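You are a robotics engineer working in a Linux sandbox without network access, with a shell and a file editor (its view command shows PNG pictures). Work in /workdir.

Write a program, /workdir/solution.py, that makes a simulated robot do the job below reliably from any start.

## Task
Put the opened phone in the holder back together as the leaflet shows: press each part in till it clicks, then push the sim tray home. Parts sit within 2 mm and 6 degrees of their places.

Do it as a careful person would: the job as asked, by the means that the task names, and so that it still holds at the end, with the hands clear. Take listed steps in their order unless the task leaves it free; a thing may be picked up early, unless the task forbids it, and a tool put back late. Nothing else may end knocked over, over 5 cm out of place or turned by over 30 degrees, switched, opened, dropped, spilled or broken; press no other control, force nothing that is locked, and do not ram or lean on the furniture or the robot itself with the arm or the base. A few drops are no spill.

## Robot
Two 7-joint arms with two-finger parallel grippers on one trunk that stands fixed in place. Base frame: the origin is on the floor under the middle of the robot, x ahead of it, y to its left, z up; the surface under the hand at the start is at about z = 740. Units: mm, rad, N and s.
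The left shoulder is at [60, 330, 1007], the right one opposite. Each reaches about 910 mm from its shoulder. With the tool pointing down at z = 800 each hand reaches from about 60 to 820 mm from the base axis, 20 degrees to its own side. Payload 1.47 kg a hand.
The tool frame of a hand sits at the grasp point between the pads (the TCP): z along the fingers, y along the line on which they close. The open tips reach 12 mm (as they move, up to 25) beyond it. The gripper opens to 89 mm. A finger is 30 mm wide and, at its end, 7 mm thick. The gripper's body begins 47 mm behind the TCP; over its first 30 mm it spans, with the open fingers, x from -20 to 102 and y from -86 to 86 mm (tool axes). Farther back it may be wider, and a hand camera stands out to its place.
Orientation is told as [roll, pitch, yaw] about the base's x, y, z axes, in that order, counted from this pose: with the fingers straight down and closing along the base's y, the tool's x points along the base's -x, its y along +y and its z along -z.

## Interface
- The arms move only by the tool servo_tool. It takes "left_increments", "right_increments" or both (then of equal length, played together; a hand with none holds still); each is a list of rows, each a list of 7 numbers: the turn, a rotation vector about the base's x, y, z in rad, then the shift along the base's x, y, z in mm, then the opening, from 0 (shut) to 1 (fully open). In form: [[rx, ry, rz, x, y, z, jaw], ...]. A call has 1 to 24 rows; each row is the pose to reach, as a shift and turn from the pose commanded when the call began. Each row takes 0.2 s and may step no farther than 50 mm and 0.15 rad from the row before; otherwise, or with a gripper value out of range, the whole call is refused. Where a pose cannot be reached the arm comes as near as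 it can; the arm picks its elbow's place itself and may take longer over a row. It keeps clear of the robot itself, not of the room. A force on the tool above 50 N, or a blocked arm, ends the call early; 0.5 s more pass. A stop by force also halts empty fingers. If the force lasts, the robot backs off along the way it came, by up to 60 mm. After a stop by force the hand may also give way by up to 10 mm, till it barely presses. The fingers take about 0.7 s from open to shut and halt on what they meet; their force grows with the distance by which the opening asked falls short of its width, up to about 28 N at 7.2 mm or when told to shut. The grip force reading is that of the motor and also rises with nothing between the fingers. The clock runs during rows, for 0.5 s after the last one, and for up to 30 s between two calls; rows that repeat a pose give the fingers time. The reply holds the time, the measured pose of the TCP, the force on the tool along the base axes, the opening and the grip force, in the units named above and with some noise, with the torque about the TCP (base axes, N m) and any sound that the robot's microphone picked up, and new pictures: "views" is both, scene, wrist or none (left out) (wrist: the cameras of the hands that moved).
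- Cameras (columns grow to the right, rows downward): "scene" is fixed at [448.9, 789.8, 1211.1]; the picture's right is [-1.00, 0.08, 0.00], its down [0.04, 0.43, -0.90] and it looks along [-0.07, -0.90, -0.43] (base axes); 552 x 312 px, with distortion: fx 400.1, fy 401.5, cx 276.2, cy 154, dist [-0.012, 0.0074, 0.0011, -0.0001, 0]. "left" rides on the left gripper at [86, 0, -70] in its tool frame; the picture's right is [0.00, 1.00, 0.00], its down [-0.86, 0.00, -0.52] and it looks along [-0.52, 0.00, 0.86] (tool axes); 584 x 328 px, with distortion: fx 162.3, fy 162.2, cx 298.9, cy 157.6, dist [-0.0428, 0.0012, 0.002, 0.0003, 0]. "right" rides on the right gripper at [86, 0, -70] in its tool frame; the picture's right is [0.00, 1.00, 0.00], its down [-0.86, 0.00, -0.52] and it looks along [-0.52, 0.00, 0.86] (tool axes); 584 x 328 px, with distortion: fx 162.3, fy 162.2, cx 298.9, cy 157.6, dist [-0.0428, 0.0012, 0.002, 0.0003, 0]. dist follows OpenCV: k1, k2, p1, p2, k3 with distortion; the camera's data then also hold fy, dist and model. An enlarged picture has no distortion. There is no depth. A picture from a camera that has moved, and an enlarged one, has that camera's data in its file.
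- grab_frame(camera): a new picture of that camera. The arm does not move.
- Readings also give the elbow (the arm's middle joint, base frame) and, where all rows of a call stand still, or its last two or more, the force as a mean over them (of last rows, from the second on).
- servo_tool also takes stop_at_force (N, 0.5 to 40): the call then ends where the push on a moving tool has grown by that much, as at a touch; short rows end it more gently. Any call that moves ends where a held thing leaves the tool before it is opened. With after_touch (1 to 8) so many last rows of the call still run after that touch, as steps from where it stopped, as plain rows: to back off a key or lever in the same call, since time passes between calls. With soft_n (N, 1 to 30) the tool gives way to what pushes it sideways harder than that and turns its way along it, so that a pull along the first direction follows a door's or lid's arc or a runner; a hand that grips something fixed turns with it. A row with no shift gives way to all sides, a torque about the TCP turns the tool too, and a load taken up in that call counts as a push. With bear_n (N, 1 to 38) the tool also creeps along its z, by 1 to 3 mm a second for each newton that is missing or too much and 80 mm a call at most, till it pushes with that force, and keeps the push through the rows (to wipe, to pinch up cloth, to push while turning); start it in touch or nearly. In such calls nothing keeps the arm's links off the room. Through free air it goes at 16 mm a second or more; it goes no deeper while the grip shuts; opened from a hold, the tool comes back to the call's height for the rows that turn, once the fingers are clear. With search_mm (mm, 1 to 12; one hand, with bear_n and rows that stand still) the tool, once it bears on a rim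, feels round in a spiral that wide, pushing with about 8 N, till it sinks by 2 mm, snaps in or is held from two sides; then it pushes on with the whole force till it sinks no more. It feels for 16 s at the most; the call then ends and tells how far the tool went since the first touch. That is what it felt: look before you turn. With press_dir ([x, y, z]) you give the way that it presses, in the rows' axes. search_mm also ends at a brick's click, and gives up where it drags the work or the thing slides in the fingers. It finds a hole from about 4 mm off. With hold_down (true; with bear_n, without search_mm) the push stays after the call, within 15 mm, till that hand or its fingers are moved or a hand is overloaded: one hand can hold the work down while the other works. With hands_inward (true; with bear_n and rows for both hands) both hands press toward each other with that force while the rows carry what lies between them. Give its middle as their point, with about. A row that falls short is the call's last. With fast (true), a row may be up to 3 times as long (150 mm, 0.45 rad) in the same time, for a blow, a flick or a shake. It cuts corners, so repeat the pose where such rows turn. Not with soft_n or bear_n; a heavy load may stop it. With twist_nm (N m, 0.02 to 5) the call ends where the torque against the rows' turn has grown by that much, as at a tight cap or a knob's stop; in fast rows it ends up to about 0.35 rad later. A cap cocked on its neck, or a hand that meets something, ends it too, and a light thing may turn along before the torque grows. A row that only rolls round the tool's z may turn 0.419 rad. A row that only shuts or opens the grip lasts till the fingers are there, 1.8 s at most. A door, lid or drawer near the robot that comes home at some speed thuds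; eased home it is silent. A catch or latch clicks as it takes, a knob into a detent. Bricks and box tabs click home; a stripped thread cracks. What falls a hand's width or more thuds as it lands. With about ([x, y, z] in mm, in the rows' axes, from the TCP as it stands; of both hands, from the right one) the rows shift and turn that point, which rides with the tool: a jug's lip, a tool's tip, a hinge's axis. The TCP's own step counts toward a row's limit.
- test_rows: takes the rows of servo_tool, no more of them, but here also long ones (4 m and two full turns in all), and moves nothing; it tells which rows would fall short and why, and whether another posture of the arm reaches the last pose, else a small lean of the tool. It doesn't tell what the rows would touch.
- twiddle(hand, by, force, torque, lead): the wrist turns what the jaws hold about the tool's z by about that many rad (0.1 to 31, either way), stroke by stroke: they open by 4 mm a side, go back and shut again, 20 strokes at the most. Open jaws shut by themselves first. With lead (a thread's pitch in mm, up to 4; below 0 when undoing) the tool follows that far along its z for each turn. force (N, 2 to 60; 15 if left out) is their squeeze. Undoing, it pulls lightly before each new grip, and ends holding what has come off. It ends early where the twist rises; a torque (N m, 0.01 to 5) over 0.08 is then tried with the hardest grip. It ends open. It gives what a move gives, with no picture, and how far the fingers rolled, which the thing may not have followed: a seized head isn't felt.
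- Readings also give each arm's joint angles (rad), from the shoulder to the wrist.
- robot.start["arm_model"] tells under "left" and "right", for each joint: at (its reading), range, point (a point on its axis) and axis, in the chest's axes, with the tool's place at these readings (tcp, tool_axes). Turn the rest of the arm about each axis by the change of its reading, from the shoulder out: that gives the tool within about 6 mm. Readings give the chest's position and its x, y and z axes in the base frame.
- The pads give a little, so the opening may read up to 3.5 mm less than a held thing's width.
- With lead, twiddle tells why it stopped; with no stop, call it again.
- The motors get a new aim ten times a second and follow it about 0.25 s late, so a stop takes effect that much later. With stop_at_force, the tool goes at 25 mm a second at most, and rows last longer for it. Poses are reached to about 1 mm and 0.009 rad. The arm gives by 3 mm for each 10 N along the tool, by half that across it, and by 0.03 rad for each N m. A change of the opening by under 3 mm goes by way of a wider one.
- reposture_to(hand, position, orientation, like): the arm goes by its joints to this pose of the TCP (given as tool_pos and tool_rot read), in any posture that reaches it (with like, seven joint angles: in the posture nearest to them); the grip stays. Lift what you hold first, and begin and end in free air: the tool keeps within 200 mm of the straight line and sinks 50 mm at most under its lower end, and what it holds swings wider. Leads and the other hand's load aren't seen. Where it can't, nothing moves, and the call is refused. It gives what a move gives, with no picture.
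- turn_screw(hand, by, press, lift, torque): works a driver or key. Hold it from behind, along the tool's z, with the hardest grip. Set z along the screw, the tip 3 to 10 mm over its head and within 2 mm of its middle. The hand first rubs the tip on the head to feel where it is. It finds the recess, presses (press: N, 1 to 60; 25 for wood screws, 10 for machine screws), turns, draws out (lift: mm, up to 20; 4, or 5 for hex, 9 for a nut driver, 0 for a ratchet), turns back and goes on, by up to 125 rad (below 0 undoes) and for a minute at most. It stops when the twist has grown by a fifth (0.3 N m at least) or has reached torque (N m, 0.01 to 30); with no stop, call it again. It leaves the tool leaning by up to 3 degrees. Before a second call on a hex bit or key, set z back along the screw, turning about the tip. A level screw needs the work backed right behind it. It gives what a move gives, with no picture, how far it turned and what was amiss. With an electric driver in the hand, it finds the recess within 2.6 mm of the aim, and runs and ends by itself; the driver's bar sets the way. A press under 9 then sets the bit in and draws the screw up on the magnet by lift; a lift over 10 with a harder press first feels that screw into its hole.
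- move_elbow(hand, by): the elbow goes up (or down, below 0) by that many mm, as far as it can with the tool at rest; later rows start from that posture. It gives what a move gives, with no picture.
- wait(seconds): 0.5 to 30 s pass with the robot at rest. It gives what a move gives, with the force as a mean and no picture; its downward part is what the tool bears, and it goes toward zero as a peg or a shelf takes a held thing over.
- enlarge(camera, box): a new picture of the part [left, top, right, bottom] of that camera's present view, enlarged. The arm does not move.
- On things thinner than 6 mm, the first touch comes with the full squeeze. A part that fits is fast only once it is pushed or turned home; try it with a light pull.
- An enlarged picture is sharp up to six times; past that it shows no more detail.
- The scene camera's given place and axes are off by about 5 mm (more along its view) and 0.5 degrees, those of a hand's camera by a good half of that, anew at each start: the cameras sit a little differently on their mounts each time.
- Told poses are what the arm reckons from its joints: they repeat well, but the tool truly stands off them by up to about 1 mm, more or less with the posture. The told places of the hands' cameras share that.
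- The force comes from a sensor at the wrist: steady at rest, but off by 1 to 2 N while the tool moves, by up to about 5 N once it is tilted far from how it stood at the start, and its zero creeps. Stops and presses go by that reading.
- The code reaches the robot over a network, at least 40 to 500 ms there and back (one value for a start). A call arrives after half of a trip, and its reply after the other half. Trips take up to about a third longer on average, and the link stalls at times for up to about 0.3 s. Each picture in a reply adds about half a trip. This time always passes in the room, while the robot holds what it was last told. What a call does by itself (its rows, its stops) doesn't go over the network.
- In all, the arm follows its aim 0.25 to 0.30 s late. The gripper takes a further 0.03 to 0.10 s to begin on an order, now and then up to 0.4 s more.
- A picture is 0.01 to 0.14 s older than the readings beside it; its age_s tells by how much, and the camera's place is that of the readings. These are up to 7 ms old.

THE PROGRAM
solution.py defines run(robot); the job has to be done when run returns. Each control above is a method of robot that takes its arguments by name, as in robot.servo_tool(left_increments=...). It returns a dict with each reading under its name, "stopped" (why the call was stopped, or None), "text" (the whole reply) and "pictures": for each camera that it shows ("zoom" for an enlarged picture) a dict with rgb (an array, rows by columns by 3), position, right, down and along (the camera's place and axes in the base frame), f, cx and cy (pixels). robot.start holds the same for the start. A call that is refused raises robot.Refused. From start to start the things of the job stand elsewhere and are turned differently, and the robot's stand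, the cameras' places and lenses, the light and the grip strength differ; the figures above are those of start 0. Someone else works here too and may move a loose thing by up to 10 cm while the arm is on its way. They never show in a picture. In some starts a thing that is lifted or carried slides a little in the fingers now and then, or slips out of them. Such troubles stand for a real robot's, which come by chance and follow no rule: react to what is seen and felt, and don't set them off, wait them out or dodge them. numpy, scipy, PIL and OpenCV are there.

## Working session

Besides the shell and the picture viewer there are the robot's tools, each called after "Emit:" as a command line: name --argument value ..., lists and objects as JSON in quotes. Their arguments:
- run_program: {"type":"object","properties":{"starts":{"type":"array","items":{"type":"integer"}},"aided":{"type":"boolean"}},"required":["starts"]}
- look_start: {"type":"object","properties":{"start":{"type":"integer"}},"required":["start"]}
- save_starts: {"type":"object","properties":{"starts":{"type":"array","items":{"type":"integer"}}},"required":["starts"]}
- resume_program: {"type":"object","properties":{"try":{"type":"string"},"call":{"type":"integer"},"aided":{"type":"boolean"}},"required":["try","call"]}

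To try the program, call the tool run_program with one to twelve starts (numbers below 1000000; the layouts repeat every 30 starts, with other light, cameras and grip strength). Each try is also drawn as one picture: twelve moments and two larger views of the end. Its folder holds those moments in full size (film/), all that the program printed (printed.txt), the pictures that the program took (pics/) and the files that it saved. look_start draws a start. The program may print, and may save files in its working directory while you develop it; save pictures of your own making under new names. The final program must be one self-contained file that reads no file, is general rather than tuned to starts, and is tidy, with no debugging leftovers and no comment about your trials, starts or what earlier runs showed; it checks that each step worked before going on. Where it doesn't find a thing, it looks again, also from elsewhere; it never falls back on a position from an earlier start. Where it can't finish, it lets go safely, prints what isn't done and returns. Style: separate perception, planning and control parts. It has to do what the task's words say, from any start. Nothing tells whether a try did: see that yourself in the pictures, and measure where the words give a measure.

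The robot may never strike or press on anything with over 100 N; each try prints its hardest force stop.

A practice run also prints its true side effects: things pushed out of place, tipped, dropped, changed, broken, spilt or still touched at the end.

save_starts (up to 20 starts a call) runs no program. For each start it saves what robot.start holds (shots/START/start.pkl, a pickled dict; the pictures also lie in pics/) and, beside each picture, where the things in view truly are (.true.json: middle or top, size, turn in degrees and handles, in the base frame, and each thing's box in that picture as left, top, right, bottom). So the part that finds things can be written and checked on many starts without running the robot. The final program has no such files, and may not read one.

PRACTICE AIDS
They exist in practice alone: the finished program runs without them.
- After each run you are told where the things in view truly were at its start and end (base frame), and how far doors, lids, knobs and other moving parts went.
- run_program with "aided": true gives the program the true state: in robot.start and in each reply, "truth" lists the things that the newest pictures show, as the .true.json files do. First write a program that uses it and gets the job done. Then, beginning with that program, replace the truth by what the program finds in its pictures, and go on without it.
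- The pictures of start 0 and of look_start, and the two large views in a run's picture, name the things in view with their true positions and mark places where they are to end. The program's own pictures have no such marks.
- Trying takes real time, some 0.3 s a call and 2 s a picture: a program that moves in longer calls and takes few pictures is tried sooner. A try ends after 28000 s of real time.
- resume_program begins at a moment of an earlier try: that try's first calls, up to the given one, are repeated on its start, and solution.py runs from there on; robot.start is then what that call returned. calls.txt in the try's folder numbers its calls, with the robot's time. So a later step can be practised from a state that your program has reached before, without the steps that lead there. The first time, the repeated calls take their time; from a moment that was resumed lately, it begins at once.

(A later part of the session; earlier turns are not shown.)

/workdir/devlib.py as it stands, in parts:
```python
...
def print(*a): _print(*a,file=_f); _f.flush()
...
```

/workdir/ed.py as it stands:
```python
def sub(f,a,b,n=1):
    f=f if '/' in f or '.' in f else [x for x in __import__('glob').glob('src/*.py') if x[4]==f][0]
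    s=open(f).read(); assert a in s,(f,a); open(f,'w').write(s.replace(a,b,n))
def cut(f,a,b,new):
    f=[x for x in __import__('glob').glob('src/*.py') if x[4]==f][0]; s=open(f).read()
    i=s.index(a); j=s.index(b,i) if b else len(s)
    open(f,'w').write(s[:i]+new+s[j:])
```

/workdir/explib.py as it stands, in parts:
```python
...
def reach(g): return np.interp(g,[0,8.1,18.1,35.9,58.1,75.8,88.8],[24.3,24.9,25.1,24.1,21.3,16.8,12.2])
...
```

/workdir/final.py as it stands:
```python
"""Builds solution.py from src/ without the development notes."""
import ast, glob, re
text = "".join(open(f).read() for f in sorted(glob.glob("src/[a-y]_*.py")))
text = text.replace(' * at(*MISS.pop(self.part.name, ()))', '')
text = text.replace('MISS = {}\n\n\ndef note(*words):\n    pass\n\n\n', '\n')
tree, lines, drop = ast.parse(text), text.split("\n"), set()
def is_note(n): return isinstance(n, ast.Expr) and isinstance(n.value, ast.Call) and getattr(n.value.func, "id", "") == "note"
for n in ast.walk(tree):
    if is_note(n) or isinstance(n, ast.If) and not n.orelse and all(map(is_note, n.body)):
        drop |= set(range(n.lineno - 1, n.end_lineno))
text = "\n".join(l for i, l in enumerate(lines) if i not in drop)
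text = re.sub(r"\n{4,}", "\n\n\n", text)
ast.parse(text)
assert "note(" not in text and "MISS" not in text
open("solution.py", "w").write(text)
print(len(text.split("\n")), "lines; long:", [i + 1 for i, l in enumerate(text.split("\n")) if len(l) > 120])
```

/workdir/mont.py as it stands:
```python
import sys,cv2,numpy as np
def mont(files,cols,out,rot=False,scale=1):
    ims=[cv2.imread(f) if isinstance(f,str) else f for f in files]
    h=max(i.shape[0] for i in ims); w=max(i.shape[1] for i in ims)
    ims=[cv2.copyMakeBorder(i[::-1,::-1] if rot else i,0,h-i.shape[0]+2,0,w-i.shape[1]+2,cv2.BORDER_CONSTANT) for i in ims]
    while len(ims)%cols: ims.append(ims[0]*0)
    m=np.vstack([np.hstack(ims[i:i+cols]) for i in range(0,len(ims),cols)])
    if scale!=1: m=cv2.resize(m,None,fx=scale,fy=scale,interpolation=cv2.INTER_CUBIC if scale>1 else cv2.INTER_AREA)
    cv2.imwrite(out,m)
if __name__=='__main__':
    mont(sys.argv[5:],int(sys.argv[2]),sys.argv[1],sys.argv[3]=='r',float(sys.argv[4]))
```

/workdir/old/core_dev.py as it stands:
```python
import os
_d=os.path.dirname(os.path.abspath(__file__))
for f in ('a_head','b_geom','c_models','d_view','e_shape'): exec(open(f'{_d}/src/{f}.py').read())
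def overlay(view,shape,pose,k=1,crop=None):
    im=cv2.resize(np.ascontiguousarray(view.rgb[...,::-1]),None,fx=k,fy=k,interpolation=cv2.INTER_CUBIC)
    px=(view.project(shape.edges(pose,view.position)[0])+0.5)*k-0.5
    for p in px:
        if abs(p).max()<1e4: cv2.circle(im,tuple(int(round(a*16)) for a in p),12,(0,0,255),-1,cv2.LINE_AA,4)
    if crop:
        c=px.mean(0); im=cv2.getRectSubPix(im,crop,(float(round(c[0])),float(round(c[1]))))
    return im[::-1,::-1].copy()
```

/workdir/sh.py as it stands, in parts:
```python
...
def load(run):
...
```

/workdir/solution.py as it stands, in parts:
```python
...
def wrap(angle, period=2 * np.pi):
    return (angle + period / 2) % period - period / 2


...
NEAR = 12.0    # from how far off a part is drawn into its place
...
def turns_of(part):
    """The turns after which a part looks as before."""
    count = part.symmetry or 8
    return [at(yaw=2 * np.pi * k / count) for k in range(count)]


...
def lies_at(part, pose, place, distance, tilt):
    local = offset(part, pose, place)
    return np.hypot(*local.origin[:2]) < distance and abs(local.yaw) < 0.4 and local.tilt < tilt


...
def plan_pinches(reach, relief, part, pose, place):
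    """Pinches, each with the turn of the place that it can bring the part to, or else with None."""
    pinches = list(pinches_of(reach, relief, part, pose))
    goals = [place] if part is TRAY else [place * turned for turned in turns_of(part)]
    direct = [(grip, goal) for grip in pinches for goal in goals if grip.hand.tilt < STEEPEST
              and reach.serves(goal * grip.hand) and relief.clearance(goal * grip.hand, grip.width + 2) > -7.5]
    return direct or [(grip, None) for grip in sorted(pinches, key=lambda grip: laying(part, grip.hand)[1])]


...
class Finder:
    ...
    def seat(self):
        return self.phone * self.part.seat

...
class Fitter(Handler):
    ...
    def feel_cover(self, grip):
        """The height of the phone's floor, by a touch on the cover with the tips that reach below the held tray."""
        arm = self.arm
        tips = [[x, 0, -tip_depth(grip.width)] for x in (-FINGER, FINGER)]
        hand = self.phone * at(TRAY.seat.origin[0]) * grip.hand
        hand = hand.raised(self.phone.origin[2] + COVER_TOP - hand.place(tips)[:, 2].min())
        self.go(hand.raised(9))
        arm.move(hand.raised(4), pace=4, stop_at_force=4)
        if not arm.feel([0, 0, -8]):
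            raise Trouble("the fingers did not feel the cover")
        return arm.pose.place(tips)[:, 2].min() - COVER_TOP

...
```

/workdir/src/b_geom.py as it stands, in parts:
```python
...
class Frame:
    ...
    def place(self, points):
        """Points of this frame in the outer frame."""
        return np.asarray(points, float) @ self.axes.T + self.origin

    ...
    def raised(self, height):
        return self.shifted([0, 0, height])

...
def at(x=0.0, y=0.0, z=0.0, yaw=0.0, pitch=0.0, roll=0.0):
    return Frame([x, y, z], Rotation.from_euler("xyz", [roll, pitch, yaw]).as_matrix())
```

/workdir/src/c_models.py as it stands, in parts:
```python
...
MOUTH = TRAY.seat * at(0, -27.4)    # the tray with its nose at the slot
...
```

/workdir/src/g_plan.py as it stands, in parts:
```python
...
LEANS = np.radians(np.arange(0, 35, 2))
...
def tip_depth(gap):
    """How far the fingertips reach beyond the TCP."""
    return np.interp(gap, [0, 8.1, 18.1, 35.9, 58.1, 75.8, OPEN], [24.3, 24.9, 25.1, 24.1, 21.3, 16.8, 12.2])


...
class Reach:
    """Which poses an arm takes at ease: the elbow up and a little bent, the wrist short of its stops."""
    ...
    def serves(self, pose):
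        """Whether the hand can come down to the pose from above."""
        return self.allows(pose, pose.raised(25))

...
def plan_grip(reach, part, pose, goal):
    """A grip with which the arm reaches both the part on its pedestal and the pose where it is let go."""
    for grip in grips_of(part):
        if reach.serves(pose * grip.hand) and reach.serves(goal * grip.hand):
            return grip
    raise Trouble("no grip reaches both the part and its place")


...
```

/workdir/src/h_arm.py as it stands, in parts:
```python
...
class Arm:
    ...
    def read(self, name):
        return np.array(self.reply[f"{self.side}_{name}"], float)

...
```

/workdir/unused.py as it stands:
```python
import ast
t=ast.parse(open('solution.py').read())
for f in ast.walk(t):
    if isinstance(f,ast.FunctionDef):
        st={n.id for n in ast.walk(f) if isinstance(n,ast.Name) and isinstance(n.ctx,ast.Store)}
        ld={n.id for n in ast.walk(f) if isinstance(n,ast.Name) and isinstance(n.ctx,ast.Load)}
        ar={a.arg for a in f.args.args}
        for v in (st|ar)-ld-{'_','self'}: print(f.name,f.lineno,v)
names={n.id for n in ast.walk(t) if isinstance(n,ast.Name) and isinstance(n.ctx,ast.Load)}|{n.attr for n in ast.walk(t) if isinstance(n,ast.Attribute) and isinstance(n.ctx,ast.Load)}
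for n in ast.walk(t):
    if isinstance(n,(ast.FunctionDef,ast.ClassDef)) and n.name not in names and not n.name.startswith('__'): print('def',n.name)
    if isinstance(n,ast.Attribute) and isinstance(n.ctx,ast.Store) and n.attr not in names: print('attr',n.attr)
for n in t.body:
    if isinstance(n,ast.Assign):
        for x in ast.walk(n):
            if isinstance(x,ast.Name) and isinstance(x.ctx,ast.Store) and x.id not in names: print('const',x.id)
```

```bash
cd /workdir; ls shots | tr '\n' ' '; cat core_dev.py; cat > t10.py <<'E'
from core_dev import *
import pickle,json,glob
for n in range(30):
    st=pickle.load(open(f'shots/{n}/start.pkl','rb'))
    things={}
    for f in glob.glob(f'shots/{n}/pics/*.true.json'):
        d=json.load(open(f))
        for t in (d if isinstance(d,list) else d.get('things',[])): things[t['name']]=t
    if n==0: print(list(things.values())[0])
    ph=[t for k,t in things.items() if 'opened' in k]; tr=[t for k,t in things.items() if 'tray' in k]
    if not ph or not tr: print(n,'?'); continue
    phone=at(*ph[0]['centre'][:2],770.2); pose=at(*tr[0]['centre'][:2],754.2,np.radians(tr[0]['yaw']+90))
    r=Reach(st,'right'); g=plan_grip(r,TRAY,pose,phone*MOUTH*at(0,15))
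    hand=phone*at(47.55)*g.hand
    tips=[[x,0,-tip_depth(g.width)] for x in (-15,15)]
    hand=hand.raised(777-hand.place(tips)[:,2].min())
    x,y,z=hand.read(r.shoulder); span=np.hypot(z-r.tool,np.hypot(x,y)-r.offset)
    ex=next((round(np.degrees(l)) for l in LEANS if r.serves(hand*at(pitch=l))),None)
    print(n,phone.origin[:2],round(np.degrees(g.hand.tilt)),'over by %.0f'%(span-r.length),'extra',ex)
E
python t10.py
```

```text
0 1 10 11 12 13 14 15 16 17 18 19 2 20 21 22 23 24 25 26 27 28 29 3 4 5 6 7 8 9 import os,glob,pickle,sys
_d=os.path.dirname(os.path.abspath(__file__))
for f in sorted(glob.glob(_d+'/src/[a-z]_*.py')): exec(compile(open(f).read(),f,'exec'))
np.set_printoptions(precision=2,suppress=True,linewidth=170)
MOUNT0={'left':np.array([3.051,-0.077,6.457,-2.145e-3,0.687e-3,-1.403e-3]),'right':np.array([1.776,-0.923,1.54,-1.965e-3,-0.168e-3,3.888e-3])}
PHONE0={'left':at(460.21,-49.77,770.24,0.001),'right':at(460.03,-51.04,770.3,0.0)}
def overlay(view,shape,pose,k=1,crop=None,text=None):
    im=cv2.resize(np.clip(view.image[...,::-1],0,255).astype(np.uint8),None,fx=k,fy=k,interpolation=cv2.INTER_CUBIC)
    if pose is not None:
        px=(view.project(pose.place(shape.edges(pose.read(view.camera.origin))))+0.5)*k-0.5
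        for p in px:
            if abs(p).max()<1e4: cv2.circle(im,tuple(int(round(a*16)) for a in p),12,(0,0,255),-1,cv2.LINE_AA,4)
        if crop:
            c=px.mean(0); im=cv2.getRectSubPix(im,crop,(float(round(c[0])),float(round(c[1]))))
    im=im[::-1,::-1].copy()
    if text: cv2.putText(im,text,(4,16),0,0.55,(0,255,255),2)
    return im
from mont import mont
{'name': 'loaded sim tray', 'centre': [342.0, -291.0, 755.0], 'size': [27.0, 15.0, 1.0], 'yaw': -69.0, 'tilt': 0, 'foot_top_z': [754.0, 755.0], 'box': [19, 48, 35, 65]}
0 [460. -50.] 0 over by -192 extra 0
1 [ 610. -100.] 0 over by -78 extra 0
2 [610. -50.] 0 over by -59 extra 0
3 [510. -50.] 0 over by -149 extra 0
4 [ 560. -100.] 0 over by -124 extra 0
5 [510. -50.] 0 over by -149 extra 0
6 [510. -50.] 0 over by -149 extra 0
7 [ 610. -100.] 0 over by -77 extra 0
8 [560. -50.] 0 over by -104 extra 0
9 [ 560. -150.] 0 over by -140 extra 0
10 [560. -50.] 0 over by -104 extra 0
11 [560. -50.] 0 over by -104 extra 0
12 [ 660. -100.] 0 over by -30 extra 0
13 [610.  50.] 0 over by -13 extra 0
14 [510.  50.] 0 over by -96 extra 0
15 [ 510. -100.] 0 over by -170 extra 0
16 [560. -50.] 0 over by -104 extra 0
17 [510. -50.] 0 over by -149 extra 0
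18 [ 560. -150.] 0 over by -140 extra 0
19 [660.   0.] 0 over by 7 extra 6
20 [460. -50.] 0 over by -192 extra 0
21 [610.  50.] 0 over by -13 extra 0
22 [ 560. -150.] 0 over by -140 extra 0
23 [ 610. -150.] 0 over by -92 extra 0
24 [560.  50.] 0 over by -55 extra 0
25 [460. -50.] 0 over by -192 extra 0
26 [ 560. -100.] 0 over by -124 extra 0
27 [660.  50.] 8 over by 12 extra 8
28 [ 460. -150.] 0 over by -235 extra 0
29 [610. -50.] 0 over by -59 extra 0
```

```bash
cd /workdir; python - <<'E'
from ed import *
sub('j','''        hand = self.phone * at(TRAY.seat.origin[0]) * grip.hand
        hand = hand.raised''','''        hands = [self.phone * at(TRAY.seat.origin[0]) * grip.hand * at(pitch=lean) for lean in LEANS]
        hand = next(filter(self.reach.serves, hands), hands[0])
        hand = hand.raised''')
sub('g','''    goals = [place] if part is TRAY else [place * turned for turned in turns_of(part)]
''','''    goals = [place] if part is TRAY else [place * turned for turned in turns_of(part)]
    if part.symmetry and lies_at(part, pose, place, 2 * NEAR, 0.6):  # no need to swing it round
        goals = [min(goals, key=lambda goal: abs(wrap(goal.yaw - pose.yaw)))]
''')
E
python final.py; python unused.py; awk 'length>120{print FILENAME": "FNR": "$0}' solution.py
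```

```text
1890 lines; long: [972, 1098]
solution.py: 972:     """Poses of the shut hand with a corner just behind some points and level with their top, to push along a frame's x."""
solution.py: 1098:         """Go by the joints into the plain posture with the elbow up, at the first of these poses to which a way leads."""
```

```bash
cd /workdir; python - <<'E'
from ed import *
sub('g','''"""Poses of the shut hand with a corner just behind some points and level with their top, to push along a frame's x."""''',
'''"""Poses of the shut hand to push along a frame's x: a corner just behind some points, level with their top."""''')
sub('h','''"""Go by the joints into the plain posture with the elbow up, at the first of these poses to which a way leads."""''',
'''"""Go by the joints into the plain posture with the elbow up, at the first of these poses with a way to it."""''')
E
python final.py; python unused.py; python -m pyflakes solution.py 2>&1 | head; grep -n "#" solution.py | grep -v "^[0-9]*:# ---" | cut -c1-170; cp -r src old/src_060; cp solution.py old/final_060.py
```

```text
1890 lines; long: []
python3.13: No module named pyflakes
19:# Geometry
85:# The phone, the mats and the parts
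134:TABLE = 740.0       # about where the table's top is; the heights that matter are felt
135:TABLE_FRONT = 300.0  # it begins a little nearer to the robot than that
136:PHONE_FLOOR = 30.2  # above the table
137:PHONE_BACK = -2.2   # the phone's underside, the walls of its pockets and its rim, above its floor
142:# What the hands have to keep clear of, in the frame of the phone or of a mat.
146:PEDESTAL = 0.8   # its size, as a share of its part's
147:LEAFLET = 190.0  # how far the hand may go beyond the middle of the phone or of the mat, whichever is farther
149:# side:     the hand that works the part, and so the mat that it lies on
150:# rest:     its pedestal, in the mat's frame
151:# seat:     its place, in the phone's frame
152:# symmetry: how many turns of it look alike
153:# grips:    the hand's yaw in its frame, the best first
154:# hold:     where the middle of the fingers' lower edge is when they grip it
155:# crown:    the point of its top that is felt and pressed
158:PARTS = [  # in the leaflet's order
173:SIDE = 37.5                         # half the phone's width
174:MOUTH = TRAY.seat * at(0, -27.4)    # the tray with its nose at the slot
176:# Parts with no pocket to guide them, and how far they may be turned when they are pressed.
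181:# Perception: pictures, shapes and how to match them
244:STEEP = 0.6  # the cosine of the tilt from which a face counts as steep
444:LYING = (20, 20, 0.02, 1e-3, 1e-3, 0.5)  # spreads of a pose: flat, at a known height
445:FLAT = (5, 5, 5, 1e-3, 1e-3, 0.3)        # flat, at any height
446:LOOSE = (5, 5, 5, 0.3, 0.3, 0.3)         # lying anyhow
499:    outlined = cv2.dilate(sharp - cv2.dilate(was_sharp, near), np.ones((size, size))) > 1  # shadows have soft edges
617:# Planning
620:FINGER = 15.0  # half the width of a finger
621:OPEN = 88.8    # the widest opening
624:NEAR = 12.0    # from how far off a part is drawn into its place
625:GIVE = 0.36    # how far the arm gives for each newton that it presses with
626:STEEPEST = 1.12  # how far the hand may lean near the ground
629:# hand:  the hand's pose in the part's frame
630:# width: the part's width between the pads
631:# slack: how far short of that pose the fingers may come to rest, when they are to go down till they touch
656:CORNER = np.array([0.5 - FINGER, 0, -tip_depth(0)])  # the corner of the shut fingertips that feels and presses
873:        plugs = [(share, lean) for lean in PINCH_LEANS for share in (0.95, -0.95)]  # all that stands off the ground
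887:        if capping:  # the fingers must not take the phone along
898:    if part.symmetry and lies_at(part, pose, place, 2 * NEAR, 0.6):  # no need to swing it round
1021:# Control
1208:# The job: finding things
1220:        self.part = None         # the part being worked on
1221:        self.whereabouts = None  # where it was last, once it is off its pedestal
1222:        self.held = None         # its pose in the hand's frame, while it is held
1223:        self.beddings = 0        # how often it has been found near its place
1224:        self.pushes = []         # the points from which it has been pushed
1225:        self.overviews = {}      # the mat and the phone, as they were before each part was picked up
1353:        if part is COVER:  # its outline runs into the phone's
1470:# The job: handling the parts
1473:SQUEEZE = {"vibration motor": 6, "battery": 3.5, "cover": 4}  # else 2.5; a firm grip keeps the round motor level
1475:SLOT_SEARCH = sorted(product((0, 1.1, -1.1), (0, 0.4, -0.4, 0.8, -0.8, 1.3, -1.3)),  # along the phone, and up
1533:        if self.part is MOTOR and not grip.slack:  # held tipped, it would be flung aside when let go
1653:        if part is COVER:  # it will hide the phone
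1747:            if part is RIBBON and np.linalg.norm(shift) > 6:  # stop short, to see whether it has turned
1777:    # --- the sim tray
1820:                if 1.2 < depth < 5:  # caught on the edge of the floor inside
```

Emit:
run_program --starts '[1000,1001,1002,1003,1004,1005,1006,1007,1008,1009,1010,1011]'

```text
start 1000: the program ran to its end; ended at 1252 s after 577 calls; force stops 0; side effects: none; picture: runs/060_start1000/film.png
truly, at the start (base frame, mm): loaded sim tray middle [494.0, -186.0, 755.0], turned -91.0 degrees; green main board middle [565.0, 208.0, 755.0], turned -80.0 degrees; large silver camera middle [577.0, 139.0, 757.0], turned -80.0 degrees; small gold camera middle [587.0, 85.0, 756.0], turned -80.0 degrees; black earpiece middle [528.0, 75.0, 756.0], turned -80.0 degrees; blue charging board middle [447.0, 188.0, 756.0], turned -80.0 degrees; grey loudspeaker middle [459.0, 119.0, 756.0], turned -80.0 degrees; silver phone battery middle [640.0, -192.0, 756.0], turned -91.0 degrees; orange ribbon link middle [510.0, 178.0, 754.0], turned 10.0 degrees; black board shield middle [552.0, -191.0, 755.0], turned -91.0 degrees; teal back cover middle [580.0, -311.0, 759.0], turned -91.0 degrees; opened teal phone middle [560.0, -50.0, 772.0], turned -90.0 degrees; blue large parts mat middle [581.0, -259.0, 750.0], turned -91.0 degrees; blue small parts mat middle [516.0, 144.0, 747.0], turned -80.0 degrees
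truly, at the end (base frame, mm): loaded sim tray middle [608.0, -94.0, 769.0], turned -89.0 degrees; green main board middle [608.0, -60.0, 773.0], turned -90.0 degrees; large silver camera middle [626.0, -24.0, 773.0], turned -90.0 degrees; small gold camera middle [607.0, -24.0, 773.0], turned -89.0 degrees; blue charging board middle [495.0, -45.0, 772.0], turned -90.0 degrees; grey loudspeaker middle [495.0, -73.0, 772.0], turned -89.0 degrees; orange ribbon link middle [547.0, -45.0, 774.0], turned -88.0 degrees; teal back cover middle [560.0, -50.0, 775.0], turned -90.0 degrees; blue large parts mat middle [581.0, -259.0, 750.0], turned -91.0 degrees; blue small parts mat middle [516.0, 144.0, 747.0], turned -80.0 degrees; opened teal phone middle [560.0, -50.0, 772.0], turned -90.0 degrees; phone leaflet middle [857.0, -135.0, 873.0], turned -89.0 degrees
Stopped at the sim tray: it does not go home. Not done: sim tray.

start 1001: the program ran to its end; ended at 1031 s after 574 calls; force stops 0; side effects: none; picture: runs/060_start1001/film.png
truly, at the start (base frame, mm): loaded sim tray middle [548.0, -181.0, 755.0], turned -86.0 degrees; green main board middle [679.0, 177.0, 755.0], turned -119.0 degrees; large silver camera middle [645.0, 116.0, 757.0], turned -119.0 degrees; small gold camera middle [619.0, 68.0, 756.0], turned -119.0 degrees; black earpiece middle [566.0, 97.0, 756.0], turned -119.0 degrees; blue charging board middle [575.0, 236.0, 756.0], turned -119.0 degrees; grey loudspeaker middle [541.0, 174.0, 756.0], turned -119.0 degrees; silver phone battery middle [693.0, -176.0, 756.0], turned -86.0 degrees; orange ribbon link middle [617.0, 189.0, 754.0], turned -29.0 degrees; black board shield middle [606.0, -181.0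, 755.0], turned -86.0 degrees; teal back cover middle [643.0, -299.0, 759.0], turned -86.0 degrees; opened teal phone middle [560.0, -50.0, 772.0], turned -90.0 degrees; blue large parts mat middle [640.0, -247.0, 750.0], turned -86.0 degrees; blue small parts mat middle [600.0, 158.0, 747.0], turned -119.0 degrees
truly, at the end (base frame, mm): loaded sim tray middle [608.0, -73.0, 771.0], turned -90.0 degrees; green main board middle [608.0, -60.0, 773.0], turned -90.0 degrees; large silver camera middle [626.0, -24.0, 773.0], turned -90.0 degrees; small gold camera middle [607.0, -24.0, 773.0], turned -91.0 degrees; blue charging board middle [495.0, -45.0, 772.0], turned -89.0 degrees; grey loudspeaker middle [495.0, -73.0, 772.0], turned -91.0 degrees; silver phone battery middle [548.0, -50.0, 772.0], turned -90.0 degrees; orange ribbon link middle [547.0, -45.0, 774.0], turned -90.0 degrees; teal back cover middle [560.0, -50.0, 775.0], turned -90.0 degrees; blue large parts mat middle [640.0, -247.0, 750.0], turned -86.0 degrees; blue small parts mat middle [600.0, 158.0, 747.0], turned -119.0 degrees; opened teal phone middle [560.0, -50.0, 772.0], turned -90.0 degrees
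The phone is back together.

start 1002: the program ran to its end; ended at 1022 s after 567 calls; force stops 0; side effects: none; picture: runs/060_start1002/film.png
truly, at the start (base frame, mm): loaded sim tray middle [592.0, -266.0, 755.0], turned -85.0 degrees; green main board middle [762.0, 177.0, 755.0], turned -112.0 degrees; large silver camera middle [737.0, 112.0, 757.0], turned -112.0 degrees; small gold camera middle [716.0, 61.0, 756.0], turned -112.0 degrees; black earpiece middle [661.0, 83.0, 756.0], turned -112.0 degrees; blue charging board middle [651.0, 222.0, 756.0], turned -112.0 degrees; grey loudspeaker middle [625.0, 156.0, 756.0], turned -112.0 degrees; silver phone battery middle [738.0, -258.0, 756.0], turned -85.0 degrees; orange ribbon link middle [699.0, 181.0, 754.0], turned -22.0 degrees; black board shield middle [651.0, -265.0, 755.0], turned -85.0 degrees; teal back cover middle [690.0, -382.0, 759.0], turned -85.0 degrees; opened teal phone middle [660.0, -100.0, 772.0], turned -90.0 degrees
truly, at the end (base frame, mm): loaded sim tray middle [708.0, -124.0, 771.0], turned -90.0 degrees; green main board middle [708.0, -109.0, 773.0], turned -91.0 degrees; large silver camera middle [726.0, -74.0, 773.0], turned -88.0 degrees; blue charging board middle [595.0, -95.0, 772.0], turned -89.0 degrees; grey loudspeaker middle [595.0, -123.0, 772.0], turned -90.0 degrees; orange ribbon link middle [647.0, -95.0, 774.0], turned -94.0 degrees; teal back cover middle [660.0, -99.0, 775.0], turned -90.0 degrees; blue large parts mat middle [686.0, -330.0, 750.0], turned -85.0 degrees; blue small parts mat middle [686.0, 148.0, 747.0], turned -112.0 degrees; opened teal phone middle [660.0, -99.0, 772.0], turned -90.0 degrees
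The phone is back together.

start 1003: the program ran to its end; ended at 1325 s after 720 calls; force stops 0; side effects: none; picture: runs/060_start1003/film.png
truly, at the start (base frame, mm): loaded sim tray middle [587.0, -137.0, 755.0], turned -101.0 degrees; green main board middle [616.0, 330.0, 755.0], turned -73.0 degrees; large silver camera middle [637.0, 263.0, 757.0], turned -73.0 degrees; small gold camera middle [652.0, 210.0, 756.0], turned -73.0 degrees; black earpiece middle [595.0, 193.0, 756.0], turned -73.0 degrees; blue charging board middle [502.0, 295.0, 756.0], turned -73.0 degrees; grey loudspeaker middle [522.0, 228.0, 756.0], turned -73.0 degrees; silver phone battery middle [730.0, -169.0, 756.0], turned -101.0 degrees; orange ribbon link middle [565.0, 293.0, 754.0], turned 17.0 degrees; black board shield middle [644.0, -152.0, 755.0], turned -101.0 degrees; teal back cover middle [649.0, -276.0, 759.0], turned -101.0 degrees; blue small parts mat middle [575.0, 260.0, 747.0], turned -73.0 degrees; opened teal phone middle [610.0, 50.0, 772.0], turned -90.0 degrees; blue large parts mat middle [660.0, -225.0, 750.0], turned -101.0 degrees
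truly, at the end (base frame, mm): green main board middle [658.0, 40.0, 773.0], turned -90.0 degrees; large silver camera middle [676.0, 76.0, 773.0], turned -90.0 degrees; small gold camera middle [657.0, 76.0, 773.0], turned -88.0 degrees; blue charging board middle [545.0, 55.0, 772.0], turned -92.0 degrees; grey loudspeaker middle [545.0, 27.0, 772.0], turned -91.0 degrees; orange ribbon link middle [597.0, 55.0, 774.0], turned -90.0 degrees; teal back cover middle [610.0, 50.0, 775.0], turned -90.0 degrees; blue small parts mat middle [575.0, 260.0, 747.0], turned -73.0 degrees; blue large parts mat middle [660.0, -225.0, 750.0], turned -101.0 degrees; opened teal phone middle [610.0, 50.0, 772.0], turned -90.0 degrees
The phone is back together.

start 1004: the program ran to its end; ended at 1072 s after 575 calls; force stops 0; side effects: none; picture: runs/060_start1004/film.png
truly, at the start (base frame, mm): loaded sim tray middle [461.0, -131.0, 755.0], turned -77.0 degrees; green main board middle [510.0, 351.0, 755.0], turned -60.0 degrees; large silver camera middle [545.0, 291.0, 757.0], turned -60.0 degrees; small gold camera middle [573.0, 243.0, 756.0], turned -60.0 degrees; blue charging board middle [406.0, 291.0, 756.0], turned -60.0 degrees; grey loudspeaker middle [441.0, 230.0, 756.0], turned -60.0 degrees; silver phone battery middle [604.0, -101.0, 756.0], turned -77.0 degrees; orange ribbon link middle [468.0, 304.0, 754.0], turned 30.0 degrees; black board shield middle [518.0, -122.0, 755.0], turned -77.0 degrees; teal back cover middle [576.0, -231.0, 759.0], turned -77.0 degrees; blue small parts mat middle [486.0, 273.0, 747.0], turned -60.0 degrees; opened teal phone middle [510.0, 50.0, 772.0], turned -90.0 degrees; blue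 large parts mat middle [563.0, -181.0, 750.0], turned -77.0 degrees
truly, at the end (base frame, mm): green main board middle [557.0, 40.0, 773.0], turned -90.0 degrees; large silver camera middle [576.0, 76.0, 773.0], turned -90.0 degrees; blue charging board middle [444.0, 54.0, 772.0], turned -90.0 degrees; grey loudspeaker middle [444.0, 27.0, 772.0], turned -91.0 degrees; orange ribbon link middle [496.0, 55.0, 774.0], turned -90.0 degrees; teal back cover middle [510.0, 50.0, 775.0], turned -90.0 degrees; blue small parts mat middle [486.0, 273.0, 747.0], turned -60.0 degrees; blue large parts mat middle [563.0, -181.0, 750.0], turned -77.0 degrees; opened teal phone middle [510.0, 50.0, 772.0], turned -90.0 degrees
The phone is back together.

start 1005: the program ran to its end; ended at 909 s after 518 calls; force stops 0; side effects: none; picture: runs/060_start1005/film.png
truly, at the start (base frame, mm): loaded sim tray middle [512.0, -245.0, 755.0], turned -120.0 degrees; green main board middle [563.0, 237.0, 755.0], turned -79.0 degrees; large silver camera middle [576.0, 169.0, 757.0], turned -79.0 degrees; small gold camera middle [587.0, 115.0, 756.0], turned -79.0 degrees; black earpiece middle [528.0, 103.0, 756.0], turned -79.0 degrees; blue charging board middle [445.0, 214.0, 756.0], turned -79.0 degrees; grey loudspeaker middle [459.0, 145.0, 756.0], turned -79.0 degrees; silver phone battery middle [637.0, -321.0, 756.0], turned -120.0 degrees; orange ribbon link middle [508.0, 206.0, 754.0], turned 11.0 degrees; black board shield middle [561.0, -278.0, 755.0], turned -120.0 degrees; teal back cover middle [527.0, -397.0, 759.0], turned -120.0 degrees; opened teal phone middle [510.0, -100.0, 772.0], turned -90.0 degrees; blue small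 parts mat middle [515.0, 172.0, 747.0], turned -79.0 degrees; blue large parts mat middle [553.0, -352.0, 750.0], turned -120.0 degrees
truly, at the end (base frame, mm): loaded sim tray middle [557.0, -123.0, 771.0], turned -90.0 degrees; green main board middle [557.0, -110.0, 773.0], turned -91.0 degrees; large silver camera middle [576.0, -74.0, 773.0], turned -90.0 degrees; blue charging board middle [444.0, -95.0, 772.0], turned -89.0 degrees; grey loudspeaker middle [444.0, -123.0, 772.0], turned -91.0 degrees; orange ribbon link middle [496.0, -95.0, 774.0], turned -90.0 degrees; teal back cover middle [510.0, -100.0, 775.0], turned -90.0 degrees; blue large parts mat middle [553.0, -352.0, 750.0], turned -120.0 degrees; blue small parts mat middle [514.0, 172.0, 747.0], turned -79.0 degrees; opened teal phone middle [510.0, -100.0, 772.0], turned -90.0 degrees
The phone is back together.

start 1006: the program ran to its end; ended at 1346 s after 709 calls; force stops 0; side effects: none; picture: runs/060_start1006/film.png
truly, at the start (base frame, mm): loaded sim tray middle [482.0, -216.0, 755.0], turned -77.0 degrees; green main board middle [540.0, 272.0, 755.0], turned -55.0 degrees; large silver camera middle [579.0, 214.0, 757.0], turned -55.0 degrees; small gold camera middle [611.0, 169.0, 756.0], turned -55.0 degrees; black earpiece middle [561.0, 135.0, 756.0], turned -55.0 degrees; blue charging board middle [441.0, 203.0, 756.0], turned -55.0 degrees; grey loudspeaker middle [481.0, 146.0, 756.0], turned -55.0 degrees; silver phone battery middle [625.0, -185.0, 756.0], turned -77.0 degrees; orange ribbon link middle [502.0, 221.0, 754.0], turned 35.0 degrees; black board shield middle [540.0, -206.0, 755.0], turned -77.0 degrees; teal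 back cover middle [597.0, -316.0, 759.0], turned -77.0 degrees; opened teal phone middle [560.0, -50.0, 772.0], turned -90.0 degrees; blue large parts mat middle [585.0, -265.0, 750.0], turned -77.0 degrees; blue small parts mat middle [522.0, 192.0, 747.0], turned -55.0 degrees
truly, at the end (base frame, mm): loaded sim tray middle [608.0, -73.0, 771.0], turned -90.0 degrees; green main board middle [608.0, -59.0, 773.0], turned -90.0 degrees; large silver camera middle [626.0, -24.0, 773.0], turned -89.0 degrees; blue charging board middle [495.0, -45.0, 772.0], turned -89.0 degrees; grey loudspeaker middle [495.0, -73.0, 772.0], turned -90.0 degrees; orange ribbon link middle [547.0, -45.0, 774.0], turned -90.0 degrees; teal back cover middle [560.0, -50.0, 775.0], turned -90.0 degrees; blue large parts mat middle [585.0, -265.0, 750.0], turned -77.0 degrees; blue small parts mat middle [522.0, 192.0, 747.0], turned -55.0 degrees; opened teal phone middle [560.0, -50.0, 772.0], turned -90.0 degrees
The phone is back together.

start 1007: the program ran to its end; ended at 1146 s after 527 calls; force stops 0; side effects: none; picture: runs/060_start1007/film.png
truly, at the start (base frame, mm): loaded sim tray middle [424.0, -245.0, 755.0], turned -78.0 degrees; green main board middle [638.0, 195.0, 755.0], turned -117.0 degrees; large silver camera middle [607.0, 133.0, 757.0], turned -117.0 degrees; small gold camera middle [582.0, 84.0, 756.0], turned -117.0 degrees; black earpiece middle [528.0, 111.0, 756.0], turned -117.0 degrees; round vibration motor middle [475.0, 139.0, 756.0], turned -117.0 degrees; blue charging board middle [532.0, 250.0, 756.0], turned -117.0 degrees; grey loudspeaker middle [500.0, 188.0, 756.0], turned -117.0 degrees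; silver phone battery middle [568.0, -219.0, 756.0], turned -78.0 degrees; orange ribbon link middle [576.0, 205.0, 754.0], turned -27.0 degrees; black board shield middle [482.0, -237.0, 755.0], turned -78.0 degrees; teal back cover middle [536.0, -349.0, 759.0], turned -78.0 degrees; opened teal phone middle [510.0, -50.0, 772.0], turned -90.0 degrees; blue large parts mat middle [525.0, -298.0, 750.0], turned -78.0 degrees; blue small parts mat middle [560.0, 174.0, 747.0], turned -117.0 degrees
truly, at the end (base frame, mm): loaded sim tray middle [557.0, -73.0, 771.0], turned -90.0 degrees; green main board middle [557.0, -60.0, 773.0], turned -90.0 degrees; large silver camera middle [576.0, -24.0, 773.0], turned -92.0 degrees; small gold camera middle [556.0, -24.0, 773.0], turned -90.0 degrees; blue charging board middle [444.0, -45.0, 772.0], turned -89.0 degrees; grey loudspeaker middle [444.0, -73.0, 772.0], turned -89.0 degrees; orange ribbon link middle [496.0, -45.0, 774.0], turned -90.0 degrees; teal back cover middle [510.0, -50.0, 775.0], turned -90.0 degrees; blue large parts mat middle [525.0, -298.0, 750.0], turned -78.0 degrees; blue small parts mat middle [560.0, 174.0, 747.0], turned -117.0 degrees; opened teal phone middle [510.0, -50.0, 772.0], turned -90.0 degrees
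The phone is back together.

start 1008: the program ran to its end; ended at 893 s after 522 calls; force stops 0; side effects: none; picture: runs/060_start1008/film.png
truly, at the start (base frame, mm): loaded sim tray middle [492.0, -316.0, 755.0], turned -82.0 degrees; green main board middle [698.0, 93.0, 755.0], turned -104.0 degrees; large silver camera middle [681.0, 25.0, 757.0], turned -104.0 degrees; blue charging board middle [581.0, 122.0, 756.0], turned -104.0 degrees; grey loudspeaker middle [564.0, 54.0, 756.0], turned -104.0 degrees; silver phone battery middle [637.0, -300.0, 756.0], turned -82.0 degrees; orange ribbon link middle [635.0, 88.0, 754.0], turned -14.0 degrees; black board shield middle [550.0, -312.0, 755.0], turned -82.0 degrees; teal back cover middle [596.0, -427.0, 759.0], turned -82.0 degrees; opened teal phone middle [560.0, -150.0, 772.0], turned -90.0 degrees; blue small parts mat middle [626.0, 54.0, 747.0], turned -104.0 degrees; blue large parts mat middle [589.0, -376.0, 750.0], turned -82.0 degrees
truly, at the end (base frame, mm): green main board middle [608.0, -159.0, 773.0], turned -90.0 degrees; large silver camera middle [626.0, -124.0, 773.0], turned -90.0 degrees; small gold camera middle [607.0, -124.0, 773.0], turned -91.0 degrees; blue charging board middle [495.0, -145.0, 772.0], turned -90.0 degrees; grey loudspeaker middle [495.0, -173.0, 772.0], turned -90.0 degrees; orange ribbon link middle [547.0, -145.0, 774.0], turned -88.0 degrees; teal back cover middle [560.0, -150.0, 775.0], turned -90.0 degrees; blue large parts mat middle [589.0, -376.0, 750.0], turned -82.0 degrees; opened teal phone middle [560.0, -150.0, 772.0], turned -90.0 degrees; blue small parts mat middle [626.0, 54.0, 747.0], turned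 -104.0 degrees
The phone is back together.

start 1009: the program ran to its end; ended at 909 s after 542 calls; force stops 0; side effects: none; picture: runs/060_start1009/film.png
truly, at the start (base frame, mm): loaded sim tray middle [571.0, -196.0, 755.0], turned -93.0 degrees; green main board middle [641.0, 262.0, 755.0], turned -70.0 degrees; large silver camera middle [664.0, 196.0, 757.0], turned -70.0 degrees; blue charging board middle [528.0, 222.0, 756.0], turned -70.0 degrees; grey loudspeaker middle [551.0, 156.0, 756.0], turned -70.0 degrees; silver phone battery middle [717.0, -208.0, 756.0], turned -93.0 degrees; orange ribbon link middle [591.0, 223.0, 754.0], turned 20.0 degrees; black board shield middle [629.0, -203.0, 755.0], turned -93.0 degrees; teal back cover middle [651.0, -325.0, 759.0], turned -93.0 degrees; opened teal phone middle [660.0, 0.0, 772.0], turned -90.0 degrees; blue large parts mat middle [655.0, -273.0, 750.0], turned -93.0 degrees
truly, at the end (base frame, mm): loaded sim tray middle [707.0, -23.0, 771.0], turned -90.0 degrees; green main board middle [708.0, -10.0, 773.0], turned -90.0 degrees; large silver camera middle [726.0, 26.0, 773.0], turned -91.0 degrees; small gold camera middle [707.0, 26.0, 773.0], turned -90.0 degrees; blue charging board middle [595.0, 5.0, 772.0], turned -90.0 degrees; grey loudspeaker middle [595.0, -23.0, 772.0], turned -92.0 degrees; orange ribbon link middle [647.0, 5.0, 774.0], turned -86.0 degrees; teal back cover middle [660.0, 0.0, 775.0], turned -90.0 degrees; blue large parts mat middle [655.0, -273.0, 750.0], turned -93.0 degrees; blue small parts mat middle [603.0, 190.0, 747.0], turned -70.0 degrees
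The phone is back together.

start 1010: the program ran to its end; ended at 924 s after 485 calls; force stops 0; side effects: none; picture: runs/060_start1010/film.png
truly, at the start (base frame, mm): loaded sim tray middle [409.0, -198.0, 755.0], turned -115.0 degrees; green main board middle [434.0, 249.0, 755.0], turned -89.0 degrees; large silver camera middle [435.0, 179.0, 757.0], turned -89.0 degrees; small gold camera middle [435.0, 124.0, 756.0], turned -89.0 degrees; black earpiece middle [375.0, 123.0, 756.0], turned -89.0 degrees; round vibration motor middle [315.0, 122.0, 756.0], turned -89.0 degrees; blue charging board middle [314.0, 247.0, 756.0], turned -89.0 degrees; grey loudspeaker middle [315.0, 177.0, 756.0], turned -89.0 degrees; silver phone battery middle [540.0, -262.0, 756.0], turned -115.0 degrees; orange ribbon link middle [374.0, 228.0, 754.0], turned 1.0 degrees; black board shield middle [460.0, -225.0, 755.0], turned -115.0 degrees; teal back cover middle [438.0, -347.0, 759.0], turned -115.0 degrees; opened teal phone middle [460.0, -50.0, 772.0], turned -90.0 degrees; blue large parts mat middle [459.0, -300.0, 750.0], turned -115.0 degrees; phone leaflet middle [743.0, -132.0, 873.0], turned -89.0 degrees; blue small parts mat middle [375.0, 193.0, 747.0], turned -89.0 degrees
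truly, at the end (base frame, mm): loaded sim tray middle [409.0, -198.0, 755.0], turned -115.0 degrees; green main board middle [508.0, -60.0, 773.0], turned -90.0 degrees; large silver camera middle [526.0, -25.0, 773.0], turned -90.0 degrees; small gold camera middle [507.0, -25.0, 773.0], turned -90.0 degrees; round vibration motor middle [395.0, -22.0, 772.0], turned -80.0 degrees; blue charging board middle [395.0, -46.0, 772.0], turned -91.0 degrees; grey loudspeaker middle [395.0, -73.0, 772.0], turned -92.0 degrees; silver phone battery middle [448.0, -50.0, 772.0], turned -90.0 degrees; orange ribbon link middle [447.0, -46.0, 774.0], turned -97.0 degrees; black board shield middle [460.0, -225.0, 755.0], turned -115.0 degrees; teal back cover middle [438.0, -347.0, 759.0], turned -115.0 degrees; blue large parts mat middle [459.0, -300.0, 750.0], turned -115.0 degrees; blue small parts mat middle [375.0, 193.0, 747.0], turned -89.0 degrees; phone leaflet middle [743.0, -132.0, 873.0], turned -89.0 degrees; opened teal phone middle [460.0, -50.0, 772.0], turned -90.0 degrees
Stopped at the ribbon: it has clicked in askew. Not done: ribbon, shield, cover, sim tray.

start 1011: the program ran to its end; ended at 962 s after 553 calls; force stops 0; side effects: none; picture: runs/060_start1011/film.png
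truly, at the start (base frame, mm): loaded sim tray middle [540.0, -181.0, 755.0], turned -72.0 degrees; green main board middle [703.0, 306.0, 755.0], turned -112.0 degrees; large silver camera middle [677.0, 240.0, 757.0], turned -112.0 degrees; small gold camera middle [657.0, 189.0, 756.0], turned -112.0 degrees; black earpiece middle [601.0, 211.0, 756.0], turned -112.0 degrees; round vibration motor middle [546.0, 233.0, 756.0], turned -112.0 degrees; blue charging board middle [592.0, 350.0, 756.0], turned -112.0 degrees; grey loudspeaker middle [566.0, 285.0, 756.0], turned -112.0 degrees; silver phone battery middle [680.0, -139.0, 756.0], turned -72.0 degrees; orange ribbon link middle [640.0, 309.0, 754.0], turned -22.0 degrees; black board shield middle [596.0, -167.0, 755.0], turned -72.0 degrees; teal back cover middle [662.0, -271.0, 759.0], turned -72.0 degrees; blue small parts mat middle [627.0, 276.0, 747.0], turned -112.0 degrees; opened teal phone middle [610.0, 50.0, 772.0], turned -90.0 degrees
truly, at the end (base frame, mm): green main board middle [657.0, 40.0, 773.0], turned -90.0 degrees; large silver camera middle [676.0, 76.0, 773.0], turned -90.0 degrees; small gold camera middle [656.0, 76.0, 773.0], turned -92.0 degrees; blue charging board middle [544.0, 55.0, 772.0], turned -90.0 degrees; grey loudspeaker middle [544.0, 27.0, 772.0], turned -89.0 degrees; orange ribbon link middle [596.0, 55.0, 774.0], turned -88.0 degrees; teal back cover middle [610.0, 50.0, 775.0], turned -90.0 degrees; blue small parts mat middle [627.0, 276.0, 747.0], turned -112.0 degrees; blue large parts mat middle [646.0, -222.0, 750.0], turned -72.0 degrees; opened teal phone middle [610.0, 50.0, 772.0], turned -90.0 degrees
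The phone is back together.
```

```bash
cd /workdir; ls runs/060_start1000 runs/060_start1000/film; ls runs/060_start1000/pics | tail -24 | tr '\n' ' '; tail -62 runs/060_start1000/calls.txt | tr '\n' ';'; echo; ls runs/060_start1010/pics | tail -30 | tr '\n' ' '; tail -40 runs/060_start1010/calls.txt | tr '\n' ';'; cat mont.py
```

```text
runs/060_start1000:
calls.txt
film
film.png
pics
printed.txt
solution.py

runs/060_start1000/film:
00_0s.png
01_44s.png
02_97s.png
03_141s.png
04_198s.png
05_281s.png
06_434s.png
07_600s.png
08_741s.png
09_869s.png
10_1074s.png
11_1252s.png
538_zoom.json 538_zoom.png 546_zoom.json 546_zoom.png 549_zoom.json 549_zoom.png 552_zoom.json 552_zoom.png 560_zoom.json 560_zoom.png 561_zoom.json 561_zoom.png 579_zoom.json 579_zoom.png 592_zoom.json 592_zoom.png 600_zoom.json 600_zoom.png 611_zoom.json 611_zoom.png 620_zoom.json 620_zoom.png 630_zoom.json 630_zoom.png 516 1100.0 s servo_tool;517 1104.8 s servo_tool;518 1106.6 s servo_tool;519 1107.9 s servo_tool;520 1112.5 s servo_tool;521 1113.9 s servo_tool;522 1114.4 s enlarge;523 1119.7 s servo_tool;524 1122.2 s servo_tool;525 1123.8 s servo_tool;526 1125.5 s servo_tool;527 1127.1 s servo_tool;528 1128.8 s servo_tool;529 1132.2 s servo_tool;530 1134.1 s servo_tool;531 1135.3 s servo_tool;532 1140.3 s servo_tool;533 1141.8 s servo_tool;534 1142.3 s enlarge;535 1147.6 s servo_tool;536 1150.1 s servo_tool;537 1153.7 s servo_tool;538 1155.5 s servo_tool;539 1156.7 s servo_tool;540 1162.0 s servo_tool;541 1163.4 s servo_tool;542 1163.9 s enlarge;543 1169.2 s servo_tool;544 1171.6 s servo_tool;545 1173.2 s servo_tool;546 1174.9 s servo_tool;547 1176.5 s servo_tool;548 1180.6 s servo_tool;549 1182.5 s servo_tool;550 1183.9 s servo_tool;551 1189.0 s servo_tool;552 1190.4 s servo_tool;553 1190.9 s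 enlarge;554 1196.2 s servo_tool;555 1198.7 s servo_tool;556 1203.3 s servo_tool;557 1205.1 s servo_tool;558 1206.4 s servo_tool;559 1211.4 s servo_tool;560 1212.8 s servo_tool;561 1213.3 s enlarge;562 1218.6 s servo_tool;563 1221.1 s servo_tool;564 1222.5 s servo_tool;565 1224.2 s servo_tool;566 1225.8 s servo_tool;567 1231.1 s servo_tool;568 1232.9 s servo_tool;569 1234.2 s servo_tool;570 1239.2 s servo_tool;571 1239.7 s enlarge;572 1241.8 s servo_tool;573 1243.1 s servo_tool;574 1247.1 s servo_tool;575 1249.0 s servo_tool;576 1250.2 s servo_tool;577 1251.8 s servo_tool;
477_zoom.json 477_zoom.png 480_zoom.json 480_zoom.png 486_zoom.json 486_zoom.png 488_zoom.json 488_zoom.png 502_zoom.json 502_zoom.png 503_zoom.json 503_zoom.png 506_zoom.json 506_zoom.png 516_zoom.json 516_zoom.png 517_zoom.json 517_zoom.png 526_zoom.json 526_zoom.png 527_zoom.json 527_zoom.png 529_zoom.json 529_zoom.png 530_zoom.json 530_zoom.png 532_zoom.json 532_zoom.png 533_zoom.json 533_zoom.png 446 855.9 s servo_tool;447 857.5 s servo_tool;448 860.8 s servo_tool;449 861.0 s enlarge;450 861.5 s enlarge;451 866.6 s servo_tool;452 870.6 s servo_tool;453 870.9 s enlarge;454 872.8 s servo_tool;455 875.2 s servo_tool;456 879.4 s servo_tool;457 880.7 s servo_tool;458 882.5 s servo_tool;459 883.5 s servo_tool;460 884.5 s servo_tool;461 889.1 s servo_tool;462 893.1 s servo_tool;463 893.4 s enlarge;464 893.9 s enlarge;465 896.7 s servo_tool;466 897.9 s servo_tool;467 899.3 s servo_tool;468 902.5 s servo_tool;469 903.9 s servo_tool;470 904.9 s servo_tool;471 907.3 s servo_tool;472 907.6 s enlarge;473 908.0 s enlarge;474 909.6 s servo_tool;475 909.9 s enlarge;476 910.4 s enlarge;477 911.9 s servo_tool;478 912.2 s enlarge;479 912.7 s enlarge;480 914.4 s servo_tool;481 915.5 s servo_tool;482 916.9 s servo_tool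;483 918.5 s servo_tool;484 919.5 s servo_tool;485 924.3 s servo_tool;import sys,cv2,numpy as np
def mont(files,cols,out,rot=False,scale=1):
    ims=[cv2.imread(f) if isinstance(f,str) else f for f in files]
    h=max(i.shape[0] for i in ims); w=max(i.shape[1] for i in ims)
    ims=[cv2.copyMakeBorder(i[::-1,::-1] if rot else i,0,h-i.shape[0]+2,0,w-i.shape[1]+2,cv2.BORDER_CONSTANT) for i in ims]
    while len(ims)%cols: ims.append(ims[0]*0)
    m=np.vstack([np.hstack(ims[i:i+cols]) for i in range(0,len(ims),cols)])
    if scale!=1: m=cv2.resize(m,None,fx=scale,fy=scale,interpolation=cv2.INTER_CUBIC if scale>1 else cv2.INTER_AREA)
    cv2.imwrite(out,m)
if __name__=='__main__':
    mont(sys.argv[5:],int(sys.argv[2]),sys.argv[1],sys.argv[3]=='r',float(sys.argv[4]))
```

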